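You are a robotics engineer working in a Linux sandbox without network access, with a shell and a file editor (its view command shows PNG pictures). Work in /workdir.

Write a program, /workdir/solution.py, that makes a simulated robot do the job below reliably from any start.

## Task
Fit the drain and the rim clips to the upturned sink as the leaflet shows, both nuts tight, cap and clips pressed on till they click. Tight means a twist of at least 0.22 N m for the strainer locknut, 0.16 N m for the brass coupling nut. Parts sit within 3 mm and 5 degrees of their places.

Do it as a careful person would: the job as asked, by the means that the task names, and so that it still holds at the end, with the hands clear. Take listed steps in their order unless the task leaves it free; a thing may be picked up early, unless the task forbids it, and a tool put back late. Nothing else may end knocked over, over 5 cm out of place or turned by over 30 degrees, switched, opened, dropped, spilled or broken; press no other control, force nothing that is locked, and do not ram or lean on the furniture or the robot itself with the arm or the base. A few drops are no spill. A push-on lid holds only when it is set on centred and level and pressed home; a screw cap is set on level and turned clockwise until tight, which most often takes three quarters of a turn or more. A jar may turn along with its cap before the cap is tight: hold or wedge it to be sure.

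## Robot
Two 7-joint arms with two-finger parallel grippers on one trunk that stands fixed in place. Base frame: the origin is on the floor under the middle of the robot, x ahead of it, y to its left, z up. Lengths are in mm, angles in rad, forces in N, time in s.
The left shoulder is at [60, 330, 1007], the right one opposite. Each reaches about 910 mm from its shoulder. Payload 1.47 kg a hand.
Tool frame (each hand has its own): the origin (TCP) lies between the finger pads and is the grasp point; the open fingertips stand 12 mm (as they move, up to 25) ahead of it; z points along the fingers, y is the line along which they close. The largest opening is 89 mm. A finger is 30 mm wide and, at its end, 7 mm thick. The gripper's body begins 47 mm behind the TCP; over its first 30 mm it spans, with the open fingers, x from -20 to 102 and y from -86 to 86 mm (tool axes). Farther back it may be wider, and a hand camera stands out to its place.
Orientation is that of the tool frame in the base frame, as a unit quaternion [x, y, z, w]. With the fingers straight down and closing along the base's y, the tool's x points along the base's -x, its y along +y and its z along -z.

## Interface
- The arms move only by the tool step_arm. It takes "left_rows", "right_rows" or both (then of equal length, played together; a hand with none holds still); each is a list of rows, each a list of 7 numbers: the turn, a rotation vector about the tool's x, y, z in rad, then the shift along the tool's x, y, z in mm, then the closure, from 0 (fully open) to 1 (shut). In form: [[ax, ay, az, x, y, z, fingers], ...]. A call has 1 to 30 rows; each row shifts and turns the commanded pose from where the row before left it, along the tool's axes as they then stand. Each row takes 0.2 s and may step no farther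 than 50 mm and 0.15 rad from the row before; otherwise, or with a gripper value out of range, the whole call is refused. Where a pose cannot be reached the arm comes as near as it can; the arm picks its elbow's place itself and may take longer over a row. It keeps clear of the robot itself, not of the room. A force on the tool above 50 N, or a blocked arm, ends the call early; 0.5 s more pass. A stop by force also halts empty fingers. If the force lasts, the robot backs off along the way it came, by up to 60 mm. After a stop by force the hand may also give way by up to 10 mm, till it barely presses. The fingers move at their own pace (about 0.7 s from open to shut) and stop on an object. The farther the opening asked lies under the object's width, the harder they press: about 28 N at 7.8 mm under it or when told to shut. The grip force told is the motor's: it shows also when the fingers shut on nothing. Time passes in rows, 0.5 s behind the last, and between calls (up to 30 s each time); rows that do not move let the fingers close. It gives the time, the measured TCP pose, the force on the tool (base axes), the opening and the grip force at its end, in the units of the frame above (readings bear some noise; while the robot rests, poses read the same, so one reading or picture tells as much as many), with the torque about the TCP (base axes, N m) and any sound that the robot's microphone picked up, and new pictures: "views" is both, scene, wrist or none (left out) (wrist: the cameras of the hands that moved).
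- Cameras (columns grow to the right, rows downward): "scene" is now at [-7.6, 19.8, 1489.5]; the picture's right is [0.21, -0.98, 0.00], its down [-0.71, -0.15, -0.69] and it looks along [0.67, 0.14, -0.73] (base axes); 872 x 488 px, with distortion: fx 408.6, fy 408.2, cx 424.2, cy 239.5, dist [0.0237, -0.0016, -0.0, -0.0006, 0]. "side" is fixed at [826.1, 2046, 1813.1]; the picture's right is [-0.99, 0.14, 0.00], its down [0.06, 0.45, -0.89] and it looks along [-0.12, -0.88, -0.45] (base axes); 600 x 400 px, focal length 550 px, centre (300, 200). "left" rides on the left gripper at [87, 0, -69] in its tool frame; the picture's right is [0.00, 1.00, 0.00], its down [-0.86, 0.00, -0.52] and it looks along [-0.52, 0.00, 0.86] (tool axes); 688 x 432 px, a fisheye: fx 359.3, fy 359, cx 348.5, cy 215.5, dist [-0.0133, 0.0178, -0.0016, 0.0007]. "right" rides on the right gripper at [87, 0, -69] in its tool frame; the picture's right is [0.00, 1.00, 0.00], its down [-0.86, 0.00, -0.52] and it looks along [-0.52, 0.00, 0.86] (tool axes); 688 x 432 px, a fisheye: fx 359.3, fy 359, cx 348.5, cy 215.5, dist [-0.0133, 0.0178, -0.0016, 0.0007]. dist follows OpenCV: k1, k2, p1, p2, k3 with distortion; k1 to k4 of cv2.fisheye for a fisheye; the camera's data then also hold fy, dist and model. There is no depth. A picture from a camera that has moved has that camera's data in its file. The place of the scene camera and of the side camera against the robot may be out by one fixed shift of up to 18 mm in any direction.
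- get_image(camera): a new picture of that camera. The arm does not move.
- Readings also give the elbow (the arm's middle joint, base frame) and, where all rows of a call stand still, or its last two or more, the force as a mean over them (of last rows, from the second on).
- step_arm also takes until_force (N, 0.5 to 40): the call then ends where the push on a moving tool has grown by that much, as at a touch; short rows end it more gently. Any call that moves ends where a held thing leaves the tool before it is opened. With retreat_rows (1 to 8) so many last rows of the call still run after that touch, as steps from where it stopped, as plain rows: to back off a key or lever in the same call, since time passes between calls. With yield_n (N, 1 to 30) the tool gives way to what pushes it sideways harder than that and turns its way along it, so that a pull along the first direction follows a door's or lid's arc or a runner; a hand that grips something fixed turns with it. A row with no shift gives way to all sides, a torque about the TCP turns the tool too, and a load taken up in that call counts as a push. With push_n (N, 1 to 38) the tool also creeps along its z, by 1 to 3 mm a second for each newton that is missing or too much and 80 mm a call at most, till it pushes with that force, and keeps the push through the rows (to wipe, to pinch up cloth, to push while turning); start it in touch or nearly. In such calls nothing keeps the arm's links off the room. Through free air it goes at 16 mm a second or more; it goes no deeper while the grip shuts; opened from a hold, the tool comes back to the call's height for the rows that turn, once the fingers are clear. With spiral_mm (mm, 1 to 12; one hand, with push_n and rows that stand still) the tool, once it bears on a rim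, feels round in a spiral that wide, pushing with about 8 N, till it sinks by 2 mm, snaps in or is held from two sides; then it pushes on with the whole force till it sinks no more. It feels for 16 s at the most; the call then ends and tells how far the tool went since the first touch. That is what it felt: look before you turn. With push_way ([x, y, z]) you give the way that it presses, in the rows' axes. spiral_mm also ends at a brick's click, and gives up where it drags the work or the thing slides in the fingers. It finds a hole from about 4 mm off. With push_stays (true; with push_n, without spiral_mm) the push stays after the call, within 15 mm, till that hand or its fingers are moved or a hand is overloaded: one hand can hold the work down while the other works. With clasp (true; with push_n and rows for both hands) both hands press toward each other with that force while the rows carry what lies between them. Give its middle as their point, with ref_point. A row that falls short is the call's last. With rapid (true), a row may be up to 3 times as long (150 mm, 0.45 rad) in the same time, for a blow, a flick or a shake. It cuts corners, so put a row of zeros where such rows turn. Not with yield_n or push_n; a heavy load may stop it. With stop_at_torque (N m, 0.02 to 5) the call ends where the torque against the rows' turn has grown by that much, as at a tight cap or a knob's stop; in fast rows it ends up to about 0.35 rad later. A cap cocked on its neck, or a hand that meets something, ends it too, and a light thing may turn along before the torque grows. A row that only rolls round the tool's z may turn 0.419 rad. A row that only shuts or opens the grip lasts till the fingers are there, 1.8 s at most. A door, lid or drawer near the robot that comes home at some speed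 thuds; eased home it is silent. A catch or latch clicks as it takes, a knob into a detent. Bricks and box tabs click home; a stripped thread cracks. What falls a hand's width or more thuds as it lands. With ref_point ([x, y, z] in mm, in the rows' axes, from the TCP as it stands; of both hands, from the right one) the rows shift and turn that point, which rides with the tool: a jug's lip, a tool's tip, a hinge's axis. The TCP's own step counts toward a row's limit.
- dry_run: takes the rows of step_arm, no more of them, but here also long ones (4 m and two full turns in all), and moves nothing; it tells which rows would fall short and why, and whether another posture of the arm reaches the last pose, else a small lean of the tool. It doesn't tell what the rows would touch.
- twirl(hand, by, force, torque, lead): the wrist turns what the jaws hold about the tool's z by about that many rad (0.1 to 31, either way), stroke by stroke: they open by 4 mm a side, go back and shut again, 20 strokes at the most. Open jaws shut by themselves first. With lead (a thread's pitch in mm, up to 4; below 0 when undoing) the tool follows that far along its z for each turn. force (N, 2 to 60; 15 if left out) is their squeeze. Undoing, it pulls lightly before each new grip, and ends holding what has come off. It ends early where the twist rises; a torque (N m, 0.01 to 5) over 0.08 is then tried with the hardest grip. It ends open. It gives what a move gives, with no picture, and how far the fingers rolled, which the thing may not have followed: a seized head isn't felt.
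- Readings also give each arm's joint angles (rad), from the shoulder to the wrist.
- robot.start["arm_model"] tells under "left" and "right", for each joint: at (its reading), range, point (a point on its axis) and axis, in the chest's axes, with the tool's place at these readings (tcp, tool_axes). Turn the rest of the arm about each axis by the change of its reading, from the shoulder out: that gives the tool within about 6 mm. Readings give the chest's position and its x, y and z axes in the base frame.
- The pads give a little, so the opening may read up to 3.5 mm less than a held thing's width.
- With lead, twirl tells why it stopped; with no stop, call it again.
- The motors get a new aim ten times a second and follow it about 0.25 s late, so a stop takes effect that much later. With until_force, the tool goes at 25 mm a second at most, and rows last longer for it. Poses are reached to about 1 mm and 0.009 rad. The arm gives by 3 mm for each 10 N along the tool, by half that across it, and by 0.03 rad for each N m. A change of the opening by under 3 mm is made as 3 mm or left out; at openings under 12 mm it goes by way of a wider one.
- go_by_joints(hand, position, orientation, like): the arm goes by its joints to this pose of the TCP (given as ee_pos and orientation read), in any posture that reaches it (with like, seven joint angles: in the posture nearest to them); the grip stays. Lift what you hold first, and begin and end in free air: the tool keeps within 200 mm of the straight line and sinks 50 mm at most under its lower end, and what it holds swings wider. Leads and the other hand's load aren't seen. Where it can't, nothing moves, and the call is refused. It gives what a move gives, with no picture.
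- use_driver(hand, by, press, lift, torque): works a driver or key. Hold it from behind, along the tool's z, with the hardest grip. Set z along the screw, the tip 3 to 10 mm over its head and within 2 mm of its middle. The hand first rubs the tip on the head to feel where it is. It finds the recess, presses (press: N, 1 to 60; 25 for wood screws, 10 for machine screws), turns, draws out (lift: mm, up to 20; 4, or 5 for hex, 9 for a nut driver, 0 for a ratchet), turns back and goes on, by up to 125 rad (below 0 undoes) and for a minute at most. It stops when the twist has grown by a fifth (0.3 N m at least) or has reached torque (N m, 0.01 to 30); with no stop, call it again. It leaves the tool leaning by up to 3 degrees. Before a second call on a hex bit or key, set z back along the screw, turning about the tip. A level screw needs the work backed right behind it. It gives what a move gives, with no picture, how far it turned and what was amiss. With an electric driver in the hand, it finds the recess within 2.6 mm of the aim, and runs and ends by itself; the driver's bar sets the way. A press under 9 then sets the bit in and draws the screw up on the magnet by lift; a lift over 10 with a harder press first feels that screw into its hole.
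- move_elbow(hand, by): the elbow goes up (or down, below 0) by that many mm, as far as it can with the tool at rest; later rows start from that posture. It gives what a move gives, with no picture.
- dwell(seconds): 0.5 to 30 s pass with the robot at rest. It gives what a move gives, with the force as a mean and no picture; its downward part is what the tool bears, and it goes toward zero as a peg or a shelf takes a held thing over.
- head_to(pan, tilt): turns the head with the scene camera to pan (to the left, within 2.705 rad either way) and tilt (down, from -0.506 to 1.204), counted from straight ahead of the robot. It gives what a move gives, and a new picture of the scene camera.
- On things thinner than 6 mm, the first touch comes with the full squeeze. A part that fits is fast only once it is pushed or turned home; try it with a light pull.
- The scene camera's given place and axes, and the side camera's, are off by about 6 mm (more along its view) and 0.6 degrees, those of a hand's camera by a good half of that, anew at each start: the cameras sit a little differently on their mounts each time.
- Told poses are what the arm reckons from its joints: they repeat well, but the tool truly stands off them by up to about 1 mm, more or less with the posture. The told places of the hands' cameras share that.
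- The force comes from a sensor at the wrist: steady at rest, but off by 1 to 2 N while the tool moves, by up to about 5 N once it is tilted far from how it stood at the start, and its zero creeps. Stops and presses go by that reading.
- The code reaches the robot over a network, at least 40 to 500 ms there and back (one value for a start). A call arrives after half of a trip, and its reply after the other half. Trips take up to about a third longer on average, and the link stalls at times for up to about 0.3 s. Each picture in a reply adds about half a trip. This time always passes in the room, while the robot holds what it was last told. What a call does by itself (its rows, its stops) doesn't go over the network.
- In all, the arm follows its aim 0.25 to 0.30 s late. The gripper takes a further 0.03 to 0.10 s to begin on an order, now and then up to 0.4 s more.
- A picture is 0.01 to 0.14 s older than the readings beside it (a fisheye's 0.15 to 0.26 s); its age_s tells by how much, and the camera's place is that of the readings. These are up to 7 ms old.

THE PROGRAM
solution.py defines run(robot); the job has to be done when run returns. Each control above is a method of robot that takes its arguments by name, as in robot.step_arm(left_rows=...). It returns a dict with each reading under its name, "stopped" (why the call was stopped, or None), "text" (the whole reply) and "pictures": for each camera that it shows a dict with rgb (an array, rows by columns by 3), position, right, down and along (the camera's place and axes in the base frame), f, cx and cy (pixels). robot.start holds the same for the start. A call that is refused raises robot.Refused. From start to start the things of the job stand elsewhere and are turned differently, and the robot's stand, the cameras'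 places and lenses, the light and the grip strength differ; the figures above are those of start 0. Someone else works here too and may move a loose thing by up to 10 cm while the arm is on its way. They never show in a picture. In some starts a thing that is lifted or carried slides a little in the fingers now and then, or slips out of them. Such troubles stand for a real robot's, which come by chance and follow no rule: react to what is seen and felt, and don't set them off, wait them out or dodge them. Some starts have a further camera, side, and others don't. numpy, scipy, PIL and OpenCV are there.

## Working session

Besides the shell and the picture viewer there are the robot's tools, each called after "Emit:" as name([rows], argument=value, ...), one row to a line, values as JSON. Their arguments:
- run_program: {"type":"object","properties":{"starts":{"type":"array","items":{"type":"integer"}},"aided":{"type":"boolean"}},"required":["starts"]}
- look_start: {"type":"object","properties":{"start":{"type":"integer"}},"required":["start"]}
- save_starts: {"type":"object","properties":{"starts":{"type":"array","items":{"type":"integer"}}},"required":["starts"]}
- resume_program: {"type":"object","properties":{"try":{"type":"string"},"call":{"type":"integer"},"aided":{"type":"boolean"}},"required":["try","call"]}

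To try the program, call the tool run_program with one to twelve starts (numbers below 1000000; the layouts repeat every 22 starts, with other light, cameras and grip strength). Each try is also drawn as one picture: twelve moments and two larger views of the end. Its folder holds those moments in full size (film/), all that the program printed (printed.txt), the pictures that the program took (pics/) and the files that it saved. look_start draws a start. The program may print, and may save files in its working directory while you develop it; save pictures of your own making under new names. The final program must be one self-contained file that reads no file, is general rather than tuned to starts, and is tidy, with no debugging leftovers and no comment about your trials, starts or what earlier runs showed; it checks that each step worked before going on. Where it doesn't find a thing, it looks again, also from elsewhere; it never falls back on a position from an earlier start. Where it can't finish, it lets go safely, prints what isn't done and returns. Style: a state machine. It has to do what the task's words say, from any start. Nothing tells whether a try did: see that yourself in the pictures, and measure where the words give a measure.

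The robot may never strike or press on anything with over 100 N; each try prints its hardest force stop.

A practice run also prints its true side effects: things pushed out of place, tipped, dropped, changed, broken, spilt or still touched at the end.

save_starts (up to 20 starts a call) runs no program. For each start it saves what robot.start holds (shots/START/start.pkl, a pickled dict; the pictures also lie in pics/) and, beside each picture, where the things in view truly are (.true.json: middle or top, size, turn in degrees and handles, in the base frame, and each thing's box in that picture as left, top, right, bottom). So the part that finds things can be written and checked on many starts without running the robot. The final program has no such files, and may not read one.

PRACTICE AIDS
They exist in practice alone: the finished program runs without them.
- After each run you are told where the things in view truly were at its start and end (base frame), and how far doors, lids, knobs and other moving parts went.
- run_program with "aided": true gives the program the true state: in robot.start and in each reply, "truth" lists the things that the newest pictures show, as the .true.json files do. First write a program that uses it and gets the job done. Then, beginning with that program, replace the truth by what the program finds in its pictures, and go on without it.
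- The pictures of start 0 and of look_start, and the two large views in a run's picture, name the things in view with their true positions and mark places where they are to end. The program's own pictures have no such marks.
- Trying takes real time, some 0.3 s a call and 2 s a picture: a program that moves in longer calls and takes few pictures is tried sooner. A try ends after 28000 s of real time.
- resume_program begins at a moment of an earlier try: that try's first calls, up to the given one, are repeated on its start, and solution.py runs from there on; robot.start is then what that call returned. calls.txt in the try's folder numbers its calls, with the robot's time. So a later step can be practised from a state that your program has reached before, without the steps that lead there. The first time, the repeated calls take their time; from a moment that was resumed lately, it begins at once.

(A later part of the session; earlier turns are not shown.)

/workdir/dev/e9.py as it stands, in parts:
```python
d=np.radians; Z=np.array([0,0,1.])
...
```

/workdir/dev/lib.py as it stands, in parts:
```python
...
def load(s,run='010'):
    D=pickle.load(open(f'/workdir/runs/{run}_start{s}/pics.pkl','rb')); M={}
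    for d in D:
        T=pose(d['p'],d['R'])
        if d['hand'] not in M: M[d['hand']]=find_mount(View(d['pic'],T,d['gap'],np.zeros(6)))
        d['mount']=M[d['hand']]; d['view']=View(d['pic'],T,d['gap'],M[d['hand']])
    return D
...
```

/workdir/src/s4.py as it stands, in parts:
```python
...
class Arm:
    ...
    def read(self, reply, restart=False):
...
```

```bash
cd /workdir; cat runs/012_start0/printed.txt | cut -c1-230 | head -40; grep -A200 "=====JOB" runs/010_start3/printed.txt | cut -c1-200 | grep -v "wind" | head -50;  grep -A200 "=====JOB" runs/010_start3/printed.txt | cut -c1-120 | grep "wind" | head -24
```

```text
tips 878.686898375025
push 8 l p [710.8 128.2 898.7] e [0. 0. 0.] [0. 0. 0.] f [-4.5  0.5  7.9] t [ 0.04 -0.01 -0.01] gap 54.1 ff 2.0  T 52.2
tips 876.794705300134
push 14 l p [711.4 127.9 897.1] e [0. 0. 0.] [0. 0. 0.] f [-6.1  0.3 13.5] t [ 0.    0.11 -0.06] gap 55.1 ff 4.3  T 54.7
tips 875.3787665132132
push 20 l p [711.6 127.4 895.1] e [0. 0. 0.] [0. 0. 0.] f [-9.   1.1 19.8] t [ 0.16  0.21 -0.06] gap 56.1 ff 6.1  T 57.2
tips 873.5683577118363
push 28 l p [712.3 128.2 877. ] e [0. 0. 0.] [0. 0. 0.] f [-11.1   2.8  25.7] t [ 0.27  0.31 -0.04] gap 56.8 ff 9.3  T 59.7
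tips 855.604394719859
gasket pushed l p [711.5 129.5 906. ] e [ 0.2 -0.1 -0.1] [-0.01 -2.    2.  ] f [-0.3 -0.2 -0.3] t [ 0.03 -0.04  0.  ] gap 53.1 ff 0.1  T 62.5
    truth rubber drain gasket [712.0, 130.0, 854.0] -89.0 0 [852.0, 856.0]
    truth upturned bar sink [710.0, 130.0, 824.0] -90.0 0 [752.0, 897.0]
tips 856.3868983750249
push 8 l p [710.3 129.8 878.1] e [0. 0. 0.] [0. 0. 0.] f [-1.1  1.   7.4] t [ 0.    0.17 -0.03] gap 54.1 ff 2.4  T 71.1
tips 856.1947053001339
push 14 l p [710.4 129.9 877.7] e [0. 0. 0.] [0. 0. 0.] f [-4.3  2.  14.1] t [ 0.03  0.32 -0.03] gap 54.8 ff 3.4  T 73.6
tips 855.9229702289866
gasket pushed l p [709.2 130.  915.7] e [ 0.1  0.  -0.3] [ 0.   -2.83  0.  ] f [-0.4  0.  -0.3] t [ 0.   -0.05  0.  ] gap 53.1 ff 0.1  T 76.3
    truth rubber drain gasket [712.0, 130.0, 854.0] -89.0 0 [852.0, 856.0]
    truth upturned bar sink [710.0, 130.0, 824.0] -90.0 0 [752.0, 897.0]



....................................................................................................
=====JOB
pre gasket l p [589.8 295.2 899. ] e [-0.2  0.2 -1. ] [0. 2. 0.] f [-0.1  0.1  0.1] t [-0.01 -0.02  0.01] gap 88.7 ff 0.1  T 60.9
pre gasket l p [590.3 321.3 830.2] e [ 0.3  0.3 -0.7] [ 2.  4. -2.] f [0.2 0.  0.2] t [0.   0.03 0.  ] gap 19.5 ff 0.1  T 63.9
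over gasket l p [709.8 106.2 934. ] e [-0.2  0.2  0.1] [0. 0. 0.] f [0.1 0.  0. ] t [0.   0.01 0.  ] gap 8.4 ff 27.9  T 75.8
gasket dropped l p [710.3  80.  939.7] e [ 0.3  0.  -0.3] [ 2. -0.  0.] f [0. 0. 0.] t [0.01 0.01 0.  ] gap 53.3 ff 0.1  T 82.3
    truth rubber drain gasket [710.0, 79.0, 874.0] -91.0 1 [872.0, 877.0]
tips 875.2868983750249
    > stopped in row 5 (left hand): the force on the tool changed by as much as was asked; the commanded pose now lies on the row's line, as far along as the tool got
gasket pushed l p [710.   79.5 929.7] e [ 0.  -0.5 -0.3] [0. 0. 0.] f [ 0.   0.2 -0.2] t [-0.01  0.    0.  ] gap 53.3 ff 0.1  T 89.9
    truth rubber drain gasket [711.0, 79.0, 873.0] -91.0 0 [871.0, 875.0]
tips 873.9868983750249
    > stopped in row 5 (left hand): the force on the tool changed by as much as was asked; the commanded pose now lies on the row's line, as far along as the tool got
gasket pushed l p [709.8  79.8 930.8] e [-0.2 -0.2  0.8] [-1.41 -1.42  0.  ] f [-0.2 -0.1  0.2] t [ 0.03 -0.03  0.  ] gap 53.3 ff 0.0  T 99.6
    truth rubber drain gasket [711.0, 79.0, 871.0] -91.0 0 [869.0, 874.0]
pre fiber l p [590.1 387.7 827.4] e [ 0.1   0.7  -0.84] [-4. -4. -6.] f [0.  0.1 0.2] t [-0.02  0.    0.02] gap 78.4 ff 0.1  T 107.6
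grip l p [589.8 386.4 778.4] e [ 0.7   0.4  -0.68] [-4. -4. -6.] f [-0.1 -0.2  0.3] t [ 0.03 -0.01  0.01] gap 60.1 ff 23.5  T 112.9
over fiber l p [710.7  80.7 924. ] e [0.1  0.2  0.62] [-4. -4. -4.] f [-0.1  0.2 -0.4] t [-0.03 -0.02  0.02] gap 60.1 ff 23.9  T 122.7
bottom 874.3617966286889
fiber on l p [710.2  79.9 934.9] e [ 0.2 -0.1 -0.1] [0. 2. 4.] f [ 0.  -0.1  0. ] t [0.01 0.   0.  ] gap 74.7 ff 0.1  T 129.8
    truth rubber drain gasket [711.0, 79.0, 871.0] -91.0 2 [868.0, 874.0]
    truth fiber friction ring [711.0, 81.0, 874.0] -90.0 2 [872.0, 877.0]
pre locknut l p [684.  294.5 833.1] e [-1.   -0.5   0.15] [0. 4. 4.] f [ 0.1  0.  -0.1] t [0.   0.01 0.01] gap 78.1 ff 0.1  T 136.4
grip l p [684.8 295.  783.1] e [-1.3  0.   0.3] [0. 4. 4.] f [0.  0.1 0. ] t [0. 0. 0.] gap 59.2 ff 27.0  T 141.7
over locknut l p [711.3  81.2 929.5] e [-0.3  0.5  0. ] [0. 4. 4.] f [-0.2  0.2 -0.5] t [-0.02 -0.03  0.01] gap 59.2 ff 26.4  T 150.5
bottom 873.8500246305478
twirl l p [710.3  80.1 894.6] e [0. 0. 0.] [0. 0. 0.] f [ 0.1  0.  -0.1] t [0.01 0.01 0.01] gap 73.5 ff 0.0  T 196.0
    > fingers rolled: 12.008
    > strokes: 5
twirl l p [711.1  81.  891.2] e [0. 0. 0.] [0. 0. 0.] f [ 0.3  0.  -0.1] t [0.01 0.04 0.  ] gap 73.5 ff 0.2  T 251.1
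    > fingers rolled: 12.008
    > strokes: 5
twirl l p [710.1  79.6 889.1] e [0. 0. 0.] [0. 0. 0.] f [-0.2 -0.3  0.3] t [ 0.05 -0.03  0.  ] gap 73.2 ff 0.1  T 305.5
    > fingers rolled: 12.008
    > strokes: 5
twirl l p [710.2  80.1 883.5] e [0. 0. 0.] [0. 0. 0.] f [0.  0.  0.2] t [0.01 0.   0.  ] gap 73.5 ff 0.1  T 359.4
    > fingers rolled: 12.008
    > strokes: 5
twirl l p [709.8  80.1 883.2] e [0. 0. 0.] [0. 0. 0.] f [ 0.  -0.2  0.2] t [0.04 0.   0.  ] gap 72.8 ff 0.0 STOP T 371.7
    > fingers rolled: 0.175
    > strokes: 2
    > stopped: the twist at the wrist rose to the torque asked for
twirled l p [709.7  80.  883.2] e [-0.1 -0.1  0. ] [-0.01  0.01 -1.72] f [-3.  -0.4  1.7] t [ 0.32 -0.23 -0.27] gap 58.3 ff 25.0  T 373.4
    truth rubber drain gasket [710.0, 79.0, 854.0] -62.0 0 [852.0, 856.0]
    truth fiber friction ring [710.0, 79.0, 857.0] 140.0 0 [856.0, 858.0]
    truth strainer locknut [710.0, 79.0, 865.0] 39.0 0 [858.0, 871.0]
locknut on l p [709.5  79.4 934.3] e [-0.5 -0.6 -0.7] [-0. -2.  0.] f [ 0.   0.2 -0.1] t [-0.03  0.    0.  ] gap 75.3 ff 0.0  T 410.7
    truth rubber drain gasket [710.0, 80.0, 854.0] -64.0 0 [852.0, 856.0]
    truth strainer locknut [710.0, 80.0, 865.0] 30.0 0 [858.0, 871.0]


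   wind -0.016 torque 0.60 [-0.9 -0.8 -0.5] 58.3 25.9 
   wind -0.044 torque 0.53 [-1.6 -0.7  0.6] 58.3 25.3 
   wind -0.073 torque 0.65 [ 2.9  0.4 -0.6] 58.3 25.0 
   wind -0.097 torque 0.68 [-1.8  0.9 -0.2] 58.3 25.5 
   wind -0.126 torque 0.73 [ 2.7  0.6 -0.4] 58.3 25.3 
   wind -0.158 torque 0.63 [-1.9 -0.4 -0.4] 58.3 25.5 
   wind -0.188 torque 0.79 [ 1.9  1.6 -0.3] 58.9 26.1 
   wind -0.215 torque 0.89 [ 1.2  0.2 -0.4] 58.9 26.9 
   wind -0.245 torque 0.83 [ 1.1  0.6 -0.5] 59.2 26.7 
   wind -0.280 torque 0.73 [ 2.4  0.9 -0.6] 59.2 26.9 
   wind -0.312 torque 0.73 [-0.2  1.5 -0.1] 59.2 26.8 
   wind -0.334 torque 0.65 [ 1.9  0.7 -0.3] 59.2 27.6 
   wind -0.383 torque 0.25 [ 0.8  1.  -0.4] 59.2 27.4 
   wind -0.401 torque 0.59 [ 3.1  1.3 -0.5] 59.2 27.0 
   wind -0.431 torque 0.58 [ 4.6  1.2 -0.3] 59.2 27.1 
   wind -0.465 torque 0.44 [ 2.7  1.8 -0.7] 58.9 26.3 
   wind -0.497 torque 0.42 [ 0.5  0.8 -0.2] 58.9 26.0 
   wind -0.530 torque 0.54 [ 1.1  0.6 -0.6] 58.3 25.4 
   wind -0.548 torque 0.79 [ 0.4  0.1 -0.6] 58.3 25.7 
   wind -0.576 torque 0.81 [ 2.3  0.8 -0.3] 58.3 25.0 
   wind -0.603 torque 0.93 [ 2.1  1.3 -0.6] 58.9 26.1 
   wind -0.627 torque 0.90 [ 3.2  1.7 -0.6] 58.9 26.6 
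```

```bash
cd /workdir; grep -A200 "=====JOB" runs/010_start7/printed.txt | cut -c1-200 | head -60; grep -A300 "=====JOB" runs/010_start1/printed.txt | cut -c1-170 | grep -v "stroke l\|wind" | head -70
```

```text
=====JOB
jgo r p [ 600.4 -259.7  949.6] e [ 0.4  0.3 -0.4] [-4. -0. -2.] f [ 0.2 -0.1 -0.1] t [0.01 0.03 0.  ] gap 88.8 ff 0.0  T 49.8
held r p [ 685.3 -200.8  781.1] e [ 0.4 -0.1  0.3] [-1.54  0.71 -1.23] f [ 0.   0.1 -0.2] t [0.02 0.   0.  ] gap 28.0 ff 28.2  T 61.1
near tab r p [767.5 -47.  829. ] e [0.03 0.1  0.11] [-1.96 -1.36 -2.24] f [-0.1  0.  -0.2] t [ 0.01 -0.01 -0.02] gap 28.0 ff 27.7  T 66.9
over tab r p [771.1 -24.7 817.6] e [ 7.66  3.5  34.72] [-46.49 -23.12 -11.83] f [-3.8  0.6 35.8] t [-2.15  0.5  -0.26] gap 28.0 ff 28.5  T 70.7
   bottom [775.53   0.1  788.81]
   bottom [770.33   9.6  784.01]
   bottom [771.13   3.7  783.61]
   bottom [771.13   2.2  775.01]
   bottom [770.03   1.3  772.41]
left r p [768.3 -23.  852. ] e [ 0.6 -1.2  0.3] [ 2.94 -5.42  2.17] f [ 0.1 -0.2  0.2] t [-0.01  0.01  0.01] gap 45.2 ff 0.1  T 85.2
    truth sink rim clip [773.0, -5.0, 776.0] -89.0 0 [755.0, 797.0]
tips r p [766.8  -6.6 831.7] e [ 0.95 -0.42  0.27] [ 7.03 -3.4  -2.88] f [ 0.1  0.1 -0.3] t [ 0.   -0.01 -0.02] gap 0.0 ff 20.4  T 92.8
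top [770.43  -4.26 796.44]
   press [0.4 0.  0. ] [-1.  -0.6  3. ] [ 0.  0. -3.] [-0.01 -2.    1.53] 
   press [ 0.2  0.2 -0.1] [-1.9 -1.3  5.8] [-0.62 -0.18 -6.  ] [-1.35  0.25 -3.05] 
   press [ 0.  -0.1 -0.2] [-0.7 -0.3  8. ] [-1.35 -0.73 -9.  ] [ 1.91 -5.29 -0.71] 
   press [ 0.  -0.1 -0.2] [-2.9 -1.  11.3] [ -1.56  -0.74 -12.  ] [ 2.79 -7.71 -0.31] 
   press [ 0.  -0.1 -0.3] [-2.7 -1.  13.9] [ -2.43  -0.96 -15.  ] [ 2.79 -7.71 -0.31] 
   press [ 0.1 -0.2 -0.3] [-1.9 -0.9 16.1] [ -3.24  -1.18 -18.  ] [ 5.68 -4.67  1.22] 
   press [ 0.   0.  -0.3] [-1.6 -0.9 18.7] [ -3.89  -1.29 -21.  ] [ 0.15 -5.93 -1.36] 
   press [ 0.   0.  -0.4] [-4.  -1.8 22.2] [ -4.37  -1.56 -24.  ] [ 2.79 -7.71 -0.31] 
   press [ 0.2 -0.1 -0.4] [-1.2 -0.4 23.6] [ -5.57  -2.1  -27.  ] [ 5.28 -0.09  3.47] 
   press [ 0.1  0.  -0.4] [-3.5 -2.1 27. ] [ -6.09  -2.14 -30.  ] [ 2.63 -3.78  2.58] 
   press [ 0.1  0.  -0.4] [-3.1 -1.3 29.3] [ -7.22  -2.77 -33.  ] [ 0.87 -4.42  1.93] 
   press [0.7 0.1 0.1] [-0.3 -0.3  1.9] [0.7 0.1 0.1] [  2.37 -10.6    3.62] 
end r p [766.6  -7.6 869.3] e [-0.2 -0.2 -0.8] [-0.83  3.2  -0.98] f [0.2 0.  0.1] t [0.   0.03 0.02] gap 88.8 ff 0.1  T 111.6
    truth sink rim clip [773.0, -5.0, 776.0] -89.0 0 [755.0, 797.0]
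    truth upturned bar sink [710.0, 130.0, 824.0] -90.0 0 [752.0, 897.0]



........................................................................................................................................................................................................
=====JOB
drain l p [710.6 129.9 945.2] e [ 0.6 -0.1  0.2] [-2.  0.  4.] f [-0.2  0.   0. ] t [-0.01 -0.05  0.  ] gap 88.7 ff 0.0  T 26.5
pre washer l p [684.9 437.1 834.4] e [-0.1   0.1   0.31] [-2.  0.  0.] f [-0.1  0.  -0.1] t [ 0.01 -0.01  0.  ] gap 52.1 ff 0.2  T 32.1
over washer l p [711.6 130.7 931.8] e [ 0.4  -0.1  -0.29] [-2.  0.  0.] f [0.  0.3 0.1] t [-0.03  0.    0.01] gap 32.9 ff 27.5  T 47.2
washer bottom 897.1147078706017 [  1.8   0.6 926.2]
    > stopped in row 6 (left hand): the force on the tool changed by as much as was asked; the commanded pose now lies on the row's line, as far along as the tool got
    > the left tool went since the first touch: [1.1, 0.0, -3.4]
    > stopped in row 3 (left hand): it sank and bears again, or is held from two sides; the commanded pose is now the measured one
spiral l p [712.6 130.3 922.7] e [0. 0. 0.] [0. 0. 0.] f [-0.6  0.1  0.8] t [-0.01 -0.03  0.  ] gap 32.9 ff 27.6 STOP T 64.0
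washer bottom 893.6147078706017
washer on l p [710.2 130.3 944.6] e [ 0.2  0.3 -0.4] [-0.  0.  2.] f [-0.4  0.2  0.1] t [-0.03 -0.05 -0.01] gap 50.0 ff 0.1  T 68.2
    truth flanged tailpiece washer [713.0, 130.0, 900.0] -89.0 0 [894.0, 906.0]
washer r p [702.4 121.9 977.2] e [ 0.36 -0.14  0.7 ] [ 2.98  2.09 -3.87] f [ 0.4 -0.3 -0.1] t [0.04 0.03 0.07] gap 88.7 ff 0.0  T 76.4
pre chrome r p [ 660.2 -127.8  834.2] e [0.31 0.7  0.2 ] [ 0.    0.03 -0.01] f [ 0.4 -0.2  0. ] t [0.02 0.05 0.06] gap 61.9 ff 0.1  T 83.9
grip r p [679.9 -94.6 811.7] e [0.53 0.15 0.2 ] [ 0.    0.03 -0.01] f [0.1 0.  0.2] t [0.02 0.03 0.04] gap 37.6 ff 28.1  T 87.2
over tail r p [705.6 122.6 970.4] e [ 0.52 -0.18  0.7 ] [ 3.64  0.49 -4.25] f [ 0.2 -0.3 -0.4] t [0.01 0.04 0.04] gap 37.6 ff 27.8  T 96.2
    truth flanged tailpiece washer [713.0, 130.0, 900.0] -89.0 0 [894.0, 906.0]
    truth chrome tailpiece [714.0, 130.0, 948.0] -105.0 0 [910.0, 985.0]
tail bottom [ -0.14   0.46 906.1 ]
   press [0. 0. 0.] [-0.4 -0.6  2.9] [ 0.  0. -3.] [ 0.66 -1.6  -0.39] 
   press [-0.1  0.1  0. ] [-1.5 -1.4  5.5] [-0.12 -0.18 -6.  ] [ 1.7  -4.13 -0.11] 
   press [-0.1  0.1 -0.1] [-1.4 -0.6  8. ] [-0.49 -0.68 -9.  ] [ 1.7  -4.13 -0.11] 
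   press [-0.5  0.  -0.2] [-1.1 -0.9 10.6] [ -0.83  -0.94 -12.  ] [ 2.48 -8.63  1.37] 
   press [ 0.1  0.  -2. ] [-1.6 -0.4 11.3] [ -0.76  -1.21 -15.  ] [-0.81 -3.3   3.47] 
   press [-0.2 -0.3 -2.3] [-1.8 -0.6 13.7] [ -1.32  -1.33 -18.  ] [ 4.46 -8.91  2.96] 
   press [-0.3  0.1 -4.4] [-0.9 -1.  13.9] [ -1.7   -1.27 -21.  ] [ 6.35 -2.98 -5.03] 
   press [-0.5  0.1 -7.6] [ 0.3  0.8 13.7] [ -1.73  -1.65 -24.  ] [ 0.79 -2.64  4.4 ] 
   press [-0.4  0.1 -7.6] [-1.9 -0.8 16.3] [ -1.24  -1.49 -27.  ] [ 1.58 -1.21 -1.99] 
   press [-0.4  0.1 -7.7] [-3.  -1.5 19. ] [ -1.49  -1.81 -30.  ] [ 3.56 -3.36 -3.32] 
   press [-0.4  0.2 -7.7] [-1.9  0.3 20.8] [ -2.07  -2.34 -33.  ] [ 2.63 -3.74 -1.71] 
   press [-0.5  0.1 -7.8] [-2.4 -1.  23.4] [ -2.32  -2.41 -36.  ] [ 1.69 -6.   -3.03] 
   press [-0.4  0.  -8. ] [-1.9 -0.7 25.9] [ -2.64  -2.79 -39.  ] [ 7.13 -8.9   7.07] 
   press [ -1.1  -0.4 -20.9] [-0.6  0.3 17.5] [ -2.89  -3.   -42.  ] [-6.31  8.13  0.24] 
tail bottom [ -1.54  -0.14 885.3 ]
tail on r p [704.1 121.7 944.6] e [ 0.3 -0.4 -0.1] [-3.57  1.48  0.4 ] f [-0.1 -0.2 -0.1] t [ 0.04 -0.02  0.02] gap 61.6 ff 0.0  T 118.6
    truth flanged tailpiece washer [713.0, 130.0, 900.0] -85.0 0 [894.0, 906.0]
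    truth chrome tailpiece [713.0, 130.0, 935.0] -102.0 0 [898.0, 973.0]
pre brass r p [ 566.5 -221.6  801.2] e [ 1.61 -1.1   1.2 ] [-6.46 -1.71  3.25] f [ 0.1 -0.2  0.1] t [0.02 0.01 0.02] gap 79.6 ff 0.1  T 127.1
grip r p [ 586.  -188.2  778.6] e [ 1.63 -1.45  1.1 ] [-5.6  -1.21  1.76] f [ 0.8 -0.4  0. ] t [0.05 0.06 0.08] gap 54.3 ff 27.7  T 130.2
over brass r p [ 704.5  122.4 1005.4] e [ 0.12 -0.08 -0.1 ] [ 0.05 -1.29  3.86] f [ 0.3 -0.3 -0.9] t [0.01 0.05 0.05] gap 54.3 ff 28.6  T 141.7
    truth flanged tailpiece washer [713.0, 130.0, 900.0] -85.0 0 [894.0, 906.0]
    truth chrome tailpiece [713.0, 130.0, 935.0] -102.0 0 [898.0, 973.0]
    truth brass coupling nut [714.0, 130.0, 987.0] -105.0 0 [978.0, 995.0]
nut bottom [ -0.14   0.86 960.6 ]
    > the right tool went since the first touch: [-1.0, -2.8, -62.1]
    > stopped in row 3 (right hand): it sank and bears again, or is held from two sides; the commanded pose is now the measured one
nut bottom [ -1.24  -2.14 898.2 ]
brass on r p [703.8 120.  923.7] e [0.  0.1 0. ] [0. 0. 0.] f [ 0.4 -0.4  0.3] t [0.01 0.06 0.09] gap 74.9 ff 0.0  T 158.3
    truth brass coupling nut [712.0, 129.0, 904.0] -93.0 0 [895.0, 912.0]
jgo l p [623.5 162.7 960.4] e [ 0.02  0.12 -0.6 ] [-1.34  2.1   2.46] f [ 1.1  2.2 -1.1] t [-0.21 -0.04 -0.28] gap 88.7 ff 0.1  T 166.0
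stroked l p [703.  133.3 904.3] e [ 0.9 -0.1  0. ] [8.9  2.2  9.77] f [ 0.6  2.  -0.9] t [-0.18 -0.06 -0.23] gap 68.4 ff 0.0  T 310.1
    truth brass coupling nut [711.0, 130.0, 895.0] -88.0 0 [886.0, 903.0]
brass done l p [674.1 185.6 940. ] e [-0.18 -1.    0.07] [11.28  2.06  0.68] f [ 0.9  2.4 -0.8] t [-0.26  0.02 -0.23] gap 67.6 ff 0.1  T 344.7
    truth brass coupling nut [711.0, 131.0, 895.0] -94.0 0 [886.0, 903.0]
pre cap r p [ 564.  -129.2  799.7] e [-0.89 -0.7  -0.3 ] [-0.73  4.76  0.99] f [ 0.  -0.3 -0.1] t [0.03 0.02 0.04] gap 68.8 ff 0.0  T 352.1
grip r p [583.7 -95.7 777.6] e [-0.67 -0.95  0.1 ] [-2.23  3.89  0.12] f [ 0.4 -0.5  0.8] t [-0.03  0.08  0.11] gap 44.5 ff 27.9  T 355.4
over cap r p [ 705.4  121.2 1005.6] e [ 0.52 -0.48 -1.6 ] [-6.95  6.56  1.55] f [ 0.4 -0.4  0.1] t [0.01 0.06 0.07] gap 44.5 ff 27.8  T 365.2
    truth flanged tailpiece washer [711.0, 131.0, 900.0] -88.0 0 [894.0, 906.0]
    truth chrome tailpiece [711.0, 131.0, 935.0] -105.0 0 [898.0, 973.0]
    truth pipe dust cap [715.0, 129.0, 989.0] -105.0 0 [980.0, 997.0]
cap bottom [  0.36  -0.14 973.1 ]
   press [ 0.1 -0.1 -0.1] [-0.2 -0.4  3.3] [ 0.  0. -3.] [ 4.23 -3.08 -0.78] 
   press [-0.1 -0.1 -0.1] [-0.1 -0.7  5.9] [-0.14 -0.04 -6.  ] [ 4.36 -5.98  1.11] 
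   press [-0.2  0.1 -0.2] [-0.1 -1.   8.6] [-0.09 -0.17 -9.  ] [ 8.59 -9.06  0.33] 
   press [ 0.   0.2 -0.2] [-0.5 -0.7 11.3] [  0.04  -0.55 -12.  ] [ 8.49 -4.27  1.34] 
   press [-0.1  0.5 -0.2] [ 0.3  0.1 13.6] [ -0.11  -0.92 -15.  ] [ 7.57 -4.64  2.94] 
   press [-0.2  0.7 -0.2] [-0.4 -0.1 16.1] [  0.06  -1.29 -18.  ] [ 6.62  0.87 -3.36] 
   press [ 0.   1.  -0.1] [ 0.1  0.7 18.5] [  0.1   -1.88 -21.  ] [ 4.1  -0.18 -2.67] 
   press [ 0.   0.9 -0.2] [-0.7  0.8 21.2] [  0.13  -2.47 -24.  ] [ 3.32 -3.46  0.82] 
   press [-0.1  0.7 -0.2] [-0.5  0.7 24.6] [ -0.08  -2.95 -27.  ] [ 4.36 -5.98  1.11] 
```

```bash
cd /workdir; python3 - <<'E'
import pickle,numpy as np
from scipy.spatial.transform import Rotation as R
np.set_printoptions(precision=1,suppress=True,linewidth=200)
for s in range(22):
    st=pickle.load(open(f'shots/{s}/start.pkl','rb'))
    print(s,[ (np.round(st[h+'_ee_pos']).astype(int).tolist(), np.round(R.from_quat(st[h+'_orientation']).as_matrix()[:,2],1).tolist()) for h in('left','right')],st['chest position'])
E
python3 - <<'E'
exec(open('/workdir/dev/lib.py').read())
for s in (0,1,2,3,7,8,15):
    D=pickle.load(open(f'/workdir/runs/010_start{s}/pics.pkl','rb')); print(s,[d['tag'] for d in D if d['tag'] not in('survey','clip')])
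E
```

```text
0 [([367, 375, 1090], [-0.0, 0.0, -1.0]), ([463, 2, 1082], [0.0, 0.0, -1.0])] [-0.1, 0.1, 1007.0]
1 [([379, 378, 1090], [0.0, 0.0, -1.0]), ([426, -494, 1058], [0.0, -0.0, -1.0])] [0.0, 0.0, 1007.1]
2 [([347, 306, 1134], [0.0, 0.0, -1.0]), ([391, -28, 1082], [0.0, 0.0, -1.0])] [0.1, 0.0, 1006.7]
3 [([385, 257, 1112], [0.0, 0.0, -1.0]), ([414, -518, 1091], [0.0, 0.0, -1.0])] [-0.0, -0.1, 1007.1]
4 [([367, 282, 1124], [0.0, 0.0, -1.0]), ([463, -16, 1042], [0.0, 0.0, -1.0])] [0.1, 0.1, 1007.0]
5 [([419, 491, 1115], [0.0, 0.0, -1.0]), ([462, 19, 1066], [-0.0, 0.0, -1.0])] [0.0, -0.1, 1007.0]
6 [([357, 294, 1117], [0.0, 0.0, -1.0]), ([388, -51, 1065], [0.0, 0.0, -1.0])] [0.0, 0.0, 1007.1]
7 [([332, 323, 1150], [-0.0, 0.0, -1.0]), ([459, -55, 1131], [0.0, 0.0, -1.0])] [0.1, -0.1, 1007.0]
8 [([379, 264, 1140], [0.0, 0.0, -1.0]), ([386, -63, 1105], [0.0, 0.0, -1.0])] [0.2, -0.1, 1007.0]
9 [([293, 656, 1129], [0.0, 0.0, -1.0]), ([382, -86, 1132], [0.0, -0.0, -1.0])] [0.2, -0.1, 1007.0]
10 [([387, 253, 1085], [0.0, 0.0, -1.0]), ([412, -522, 1078], [0.0, 0.0, -1.0])] [-0.0, 0.1, 1006.9]
11 [([328, 213, 1152], [0.0, 0.0, -1.0]), ([484, -74, 1081], [0.0, 0.0, -1.0])] [0.1, 0.0, 1006.8]
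12 [([404, 344, 1049], [0.0, 0.0, -1.0]), ([404, -534, 1078], [0.0, 0.0, -1.0])] [0.0, -0.1, 1006.8]
13 [([388, 254, 1055], [0.0, 0.0, -1.0]), ([381, -92, 1142], [0.0, -0.0, -1.0])] [0.1, -0.1, 1006.9]
14 [([385, 258, 1111], [0.0, 0.0, -1.0]), ([385, -68, 1141], [0.0, 0.0, -1.0])] [0.0, -0.0, 1007.0]
15 [([479, 416, 1060], [-0.0, 0.0, -1.0]), ([387, -61, 1105], [0.0, 0.0, -1.0])] [-0.0, 0.0, 1007.0]
16 [([358, 294, 1143], [-0.0, 0.0, -1.0]), ([463, -8, 1087], [0.0, 0.0, -1.0])] [0.0, -0.1, 1007.0]
17 [([407, 275, 1115], [0.0, 0.0, -1.0]), ([403, -536, 1087], [0.0, 0.0, -1.0])] [-0.0, 0.1, 1007.0]
18 [([485, 442, 1052], [0.0, 0.0, -1.0]), ([424, -496, 1136], [0.0, -0.0, -1.0])] [-0.0, 0.0, 1007.0]
19 [([298, 653, 1135], [0.0, 0.0, -1.0]), ([486, -93, 1138], [0.0, -0.0, -1.0])] [-0.2, -0.2, 1007.0]
20 [([307, 243, 1152], [0.0, 0.0, -1.0]), ([463, 7, 1094], [0.0, 0.0, -1.0])] [-0.0, 0.0, 1006.8]
21 [([417, 362, 1088], [0.0, 0.0, -1.0]), ([495, -77, 1076], [0.0, 0.0, -1.0])] [0.1, 0.1, 1006.9]
0 ['pre gasket', 'pre gasket', 'over gasket', 'gasket dropped', 'gasket pushed', 'gasket pushed', 'pre fiber', 'over fiber', 'fiber on', 'pre locknut', 'over locknut', 'twirled', 'locknut on']
1 ['drain', 'pre washer', 'over washer', 'washer on', 'washer', 'pre chrome', 'over tail', 'tail on', 'pre brass', 'over brass', 'brass on', 'pre stroke', 'stroked', 'brass done', 'pre cap', 'over cap', 'cap on']
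2 ['drain', 'pre washer', 'over washer', 'washer on', 'washer', 'pre chrome', 'over tail', 'tail on']
3 ['pre gasket', 'pre gasket', 'over gasket', 'gasket dropped', 'gasket pushed', 'gasket pushed', 'pre fiber', 'over fiber', 'fiber on', 'pre locknut', 'over locknut', 'twirled', 'locknut on']
7 ['held', 'near tab', 'over tab', 'left', 'tips', 'end']
8 ['drain', 'pre washer', 'over washer', 'washer on', 'washer', 'pre chrome', 'over tail', 'tail on']
15 ['held', 'near tab', 'over tab', 'left', 'end']
```

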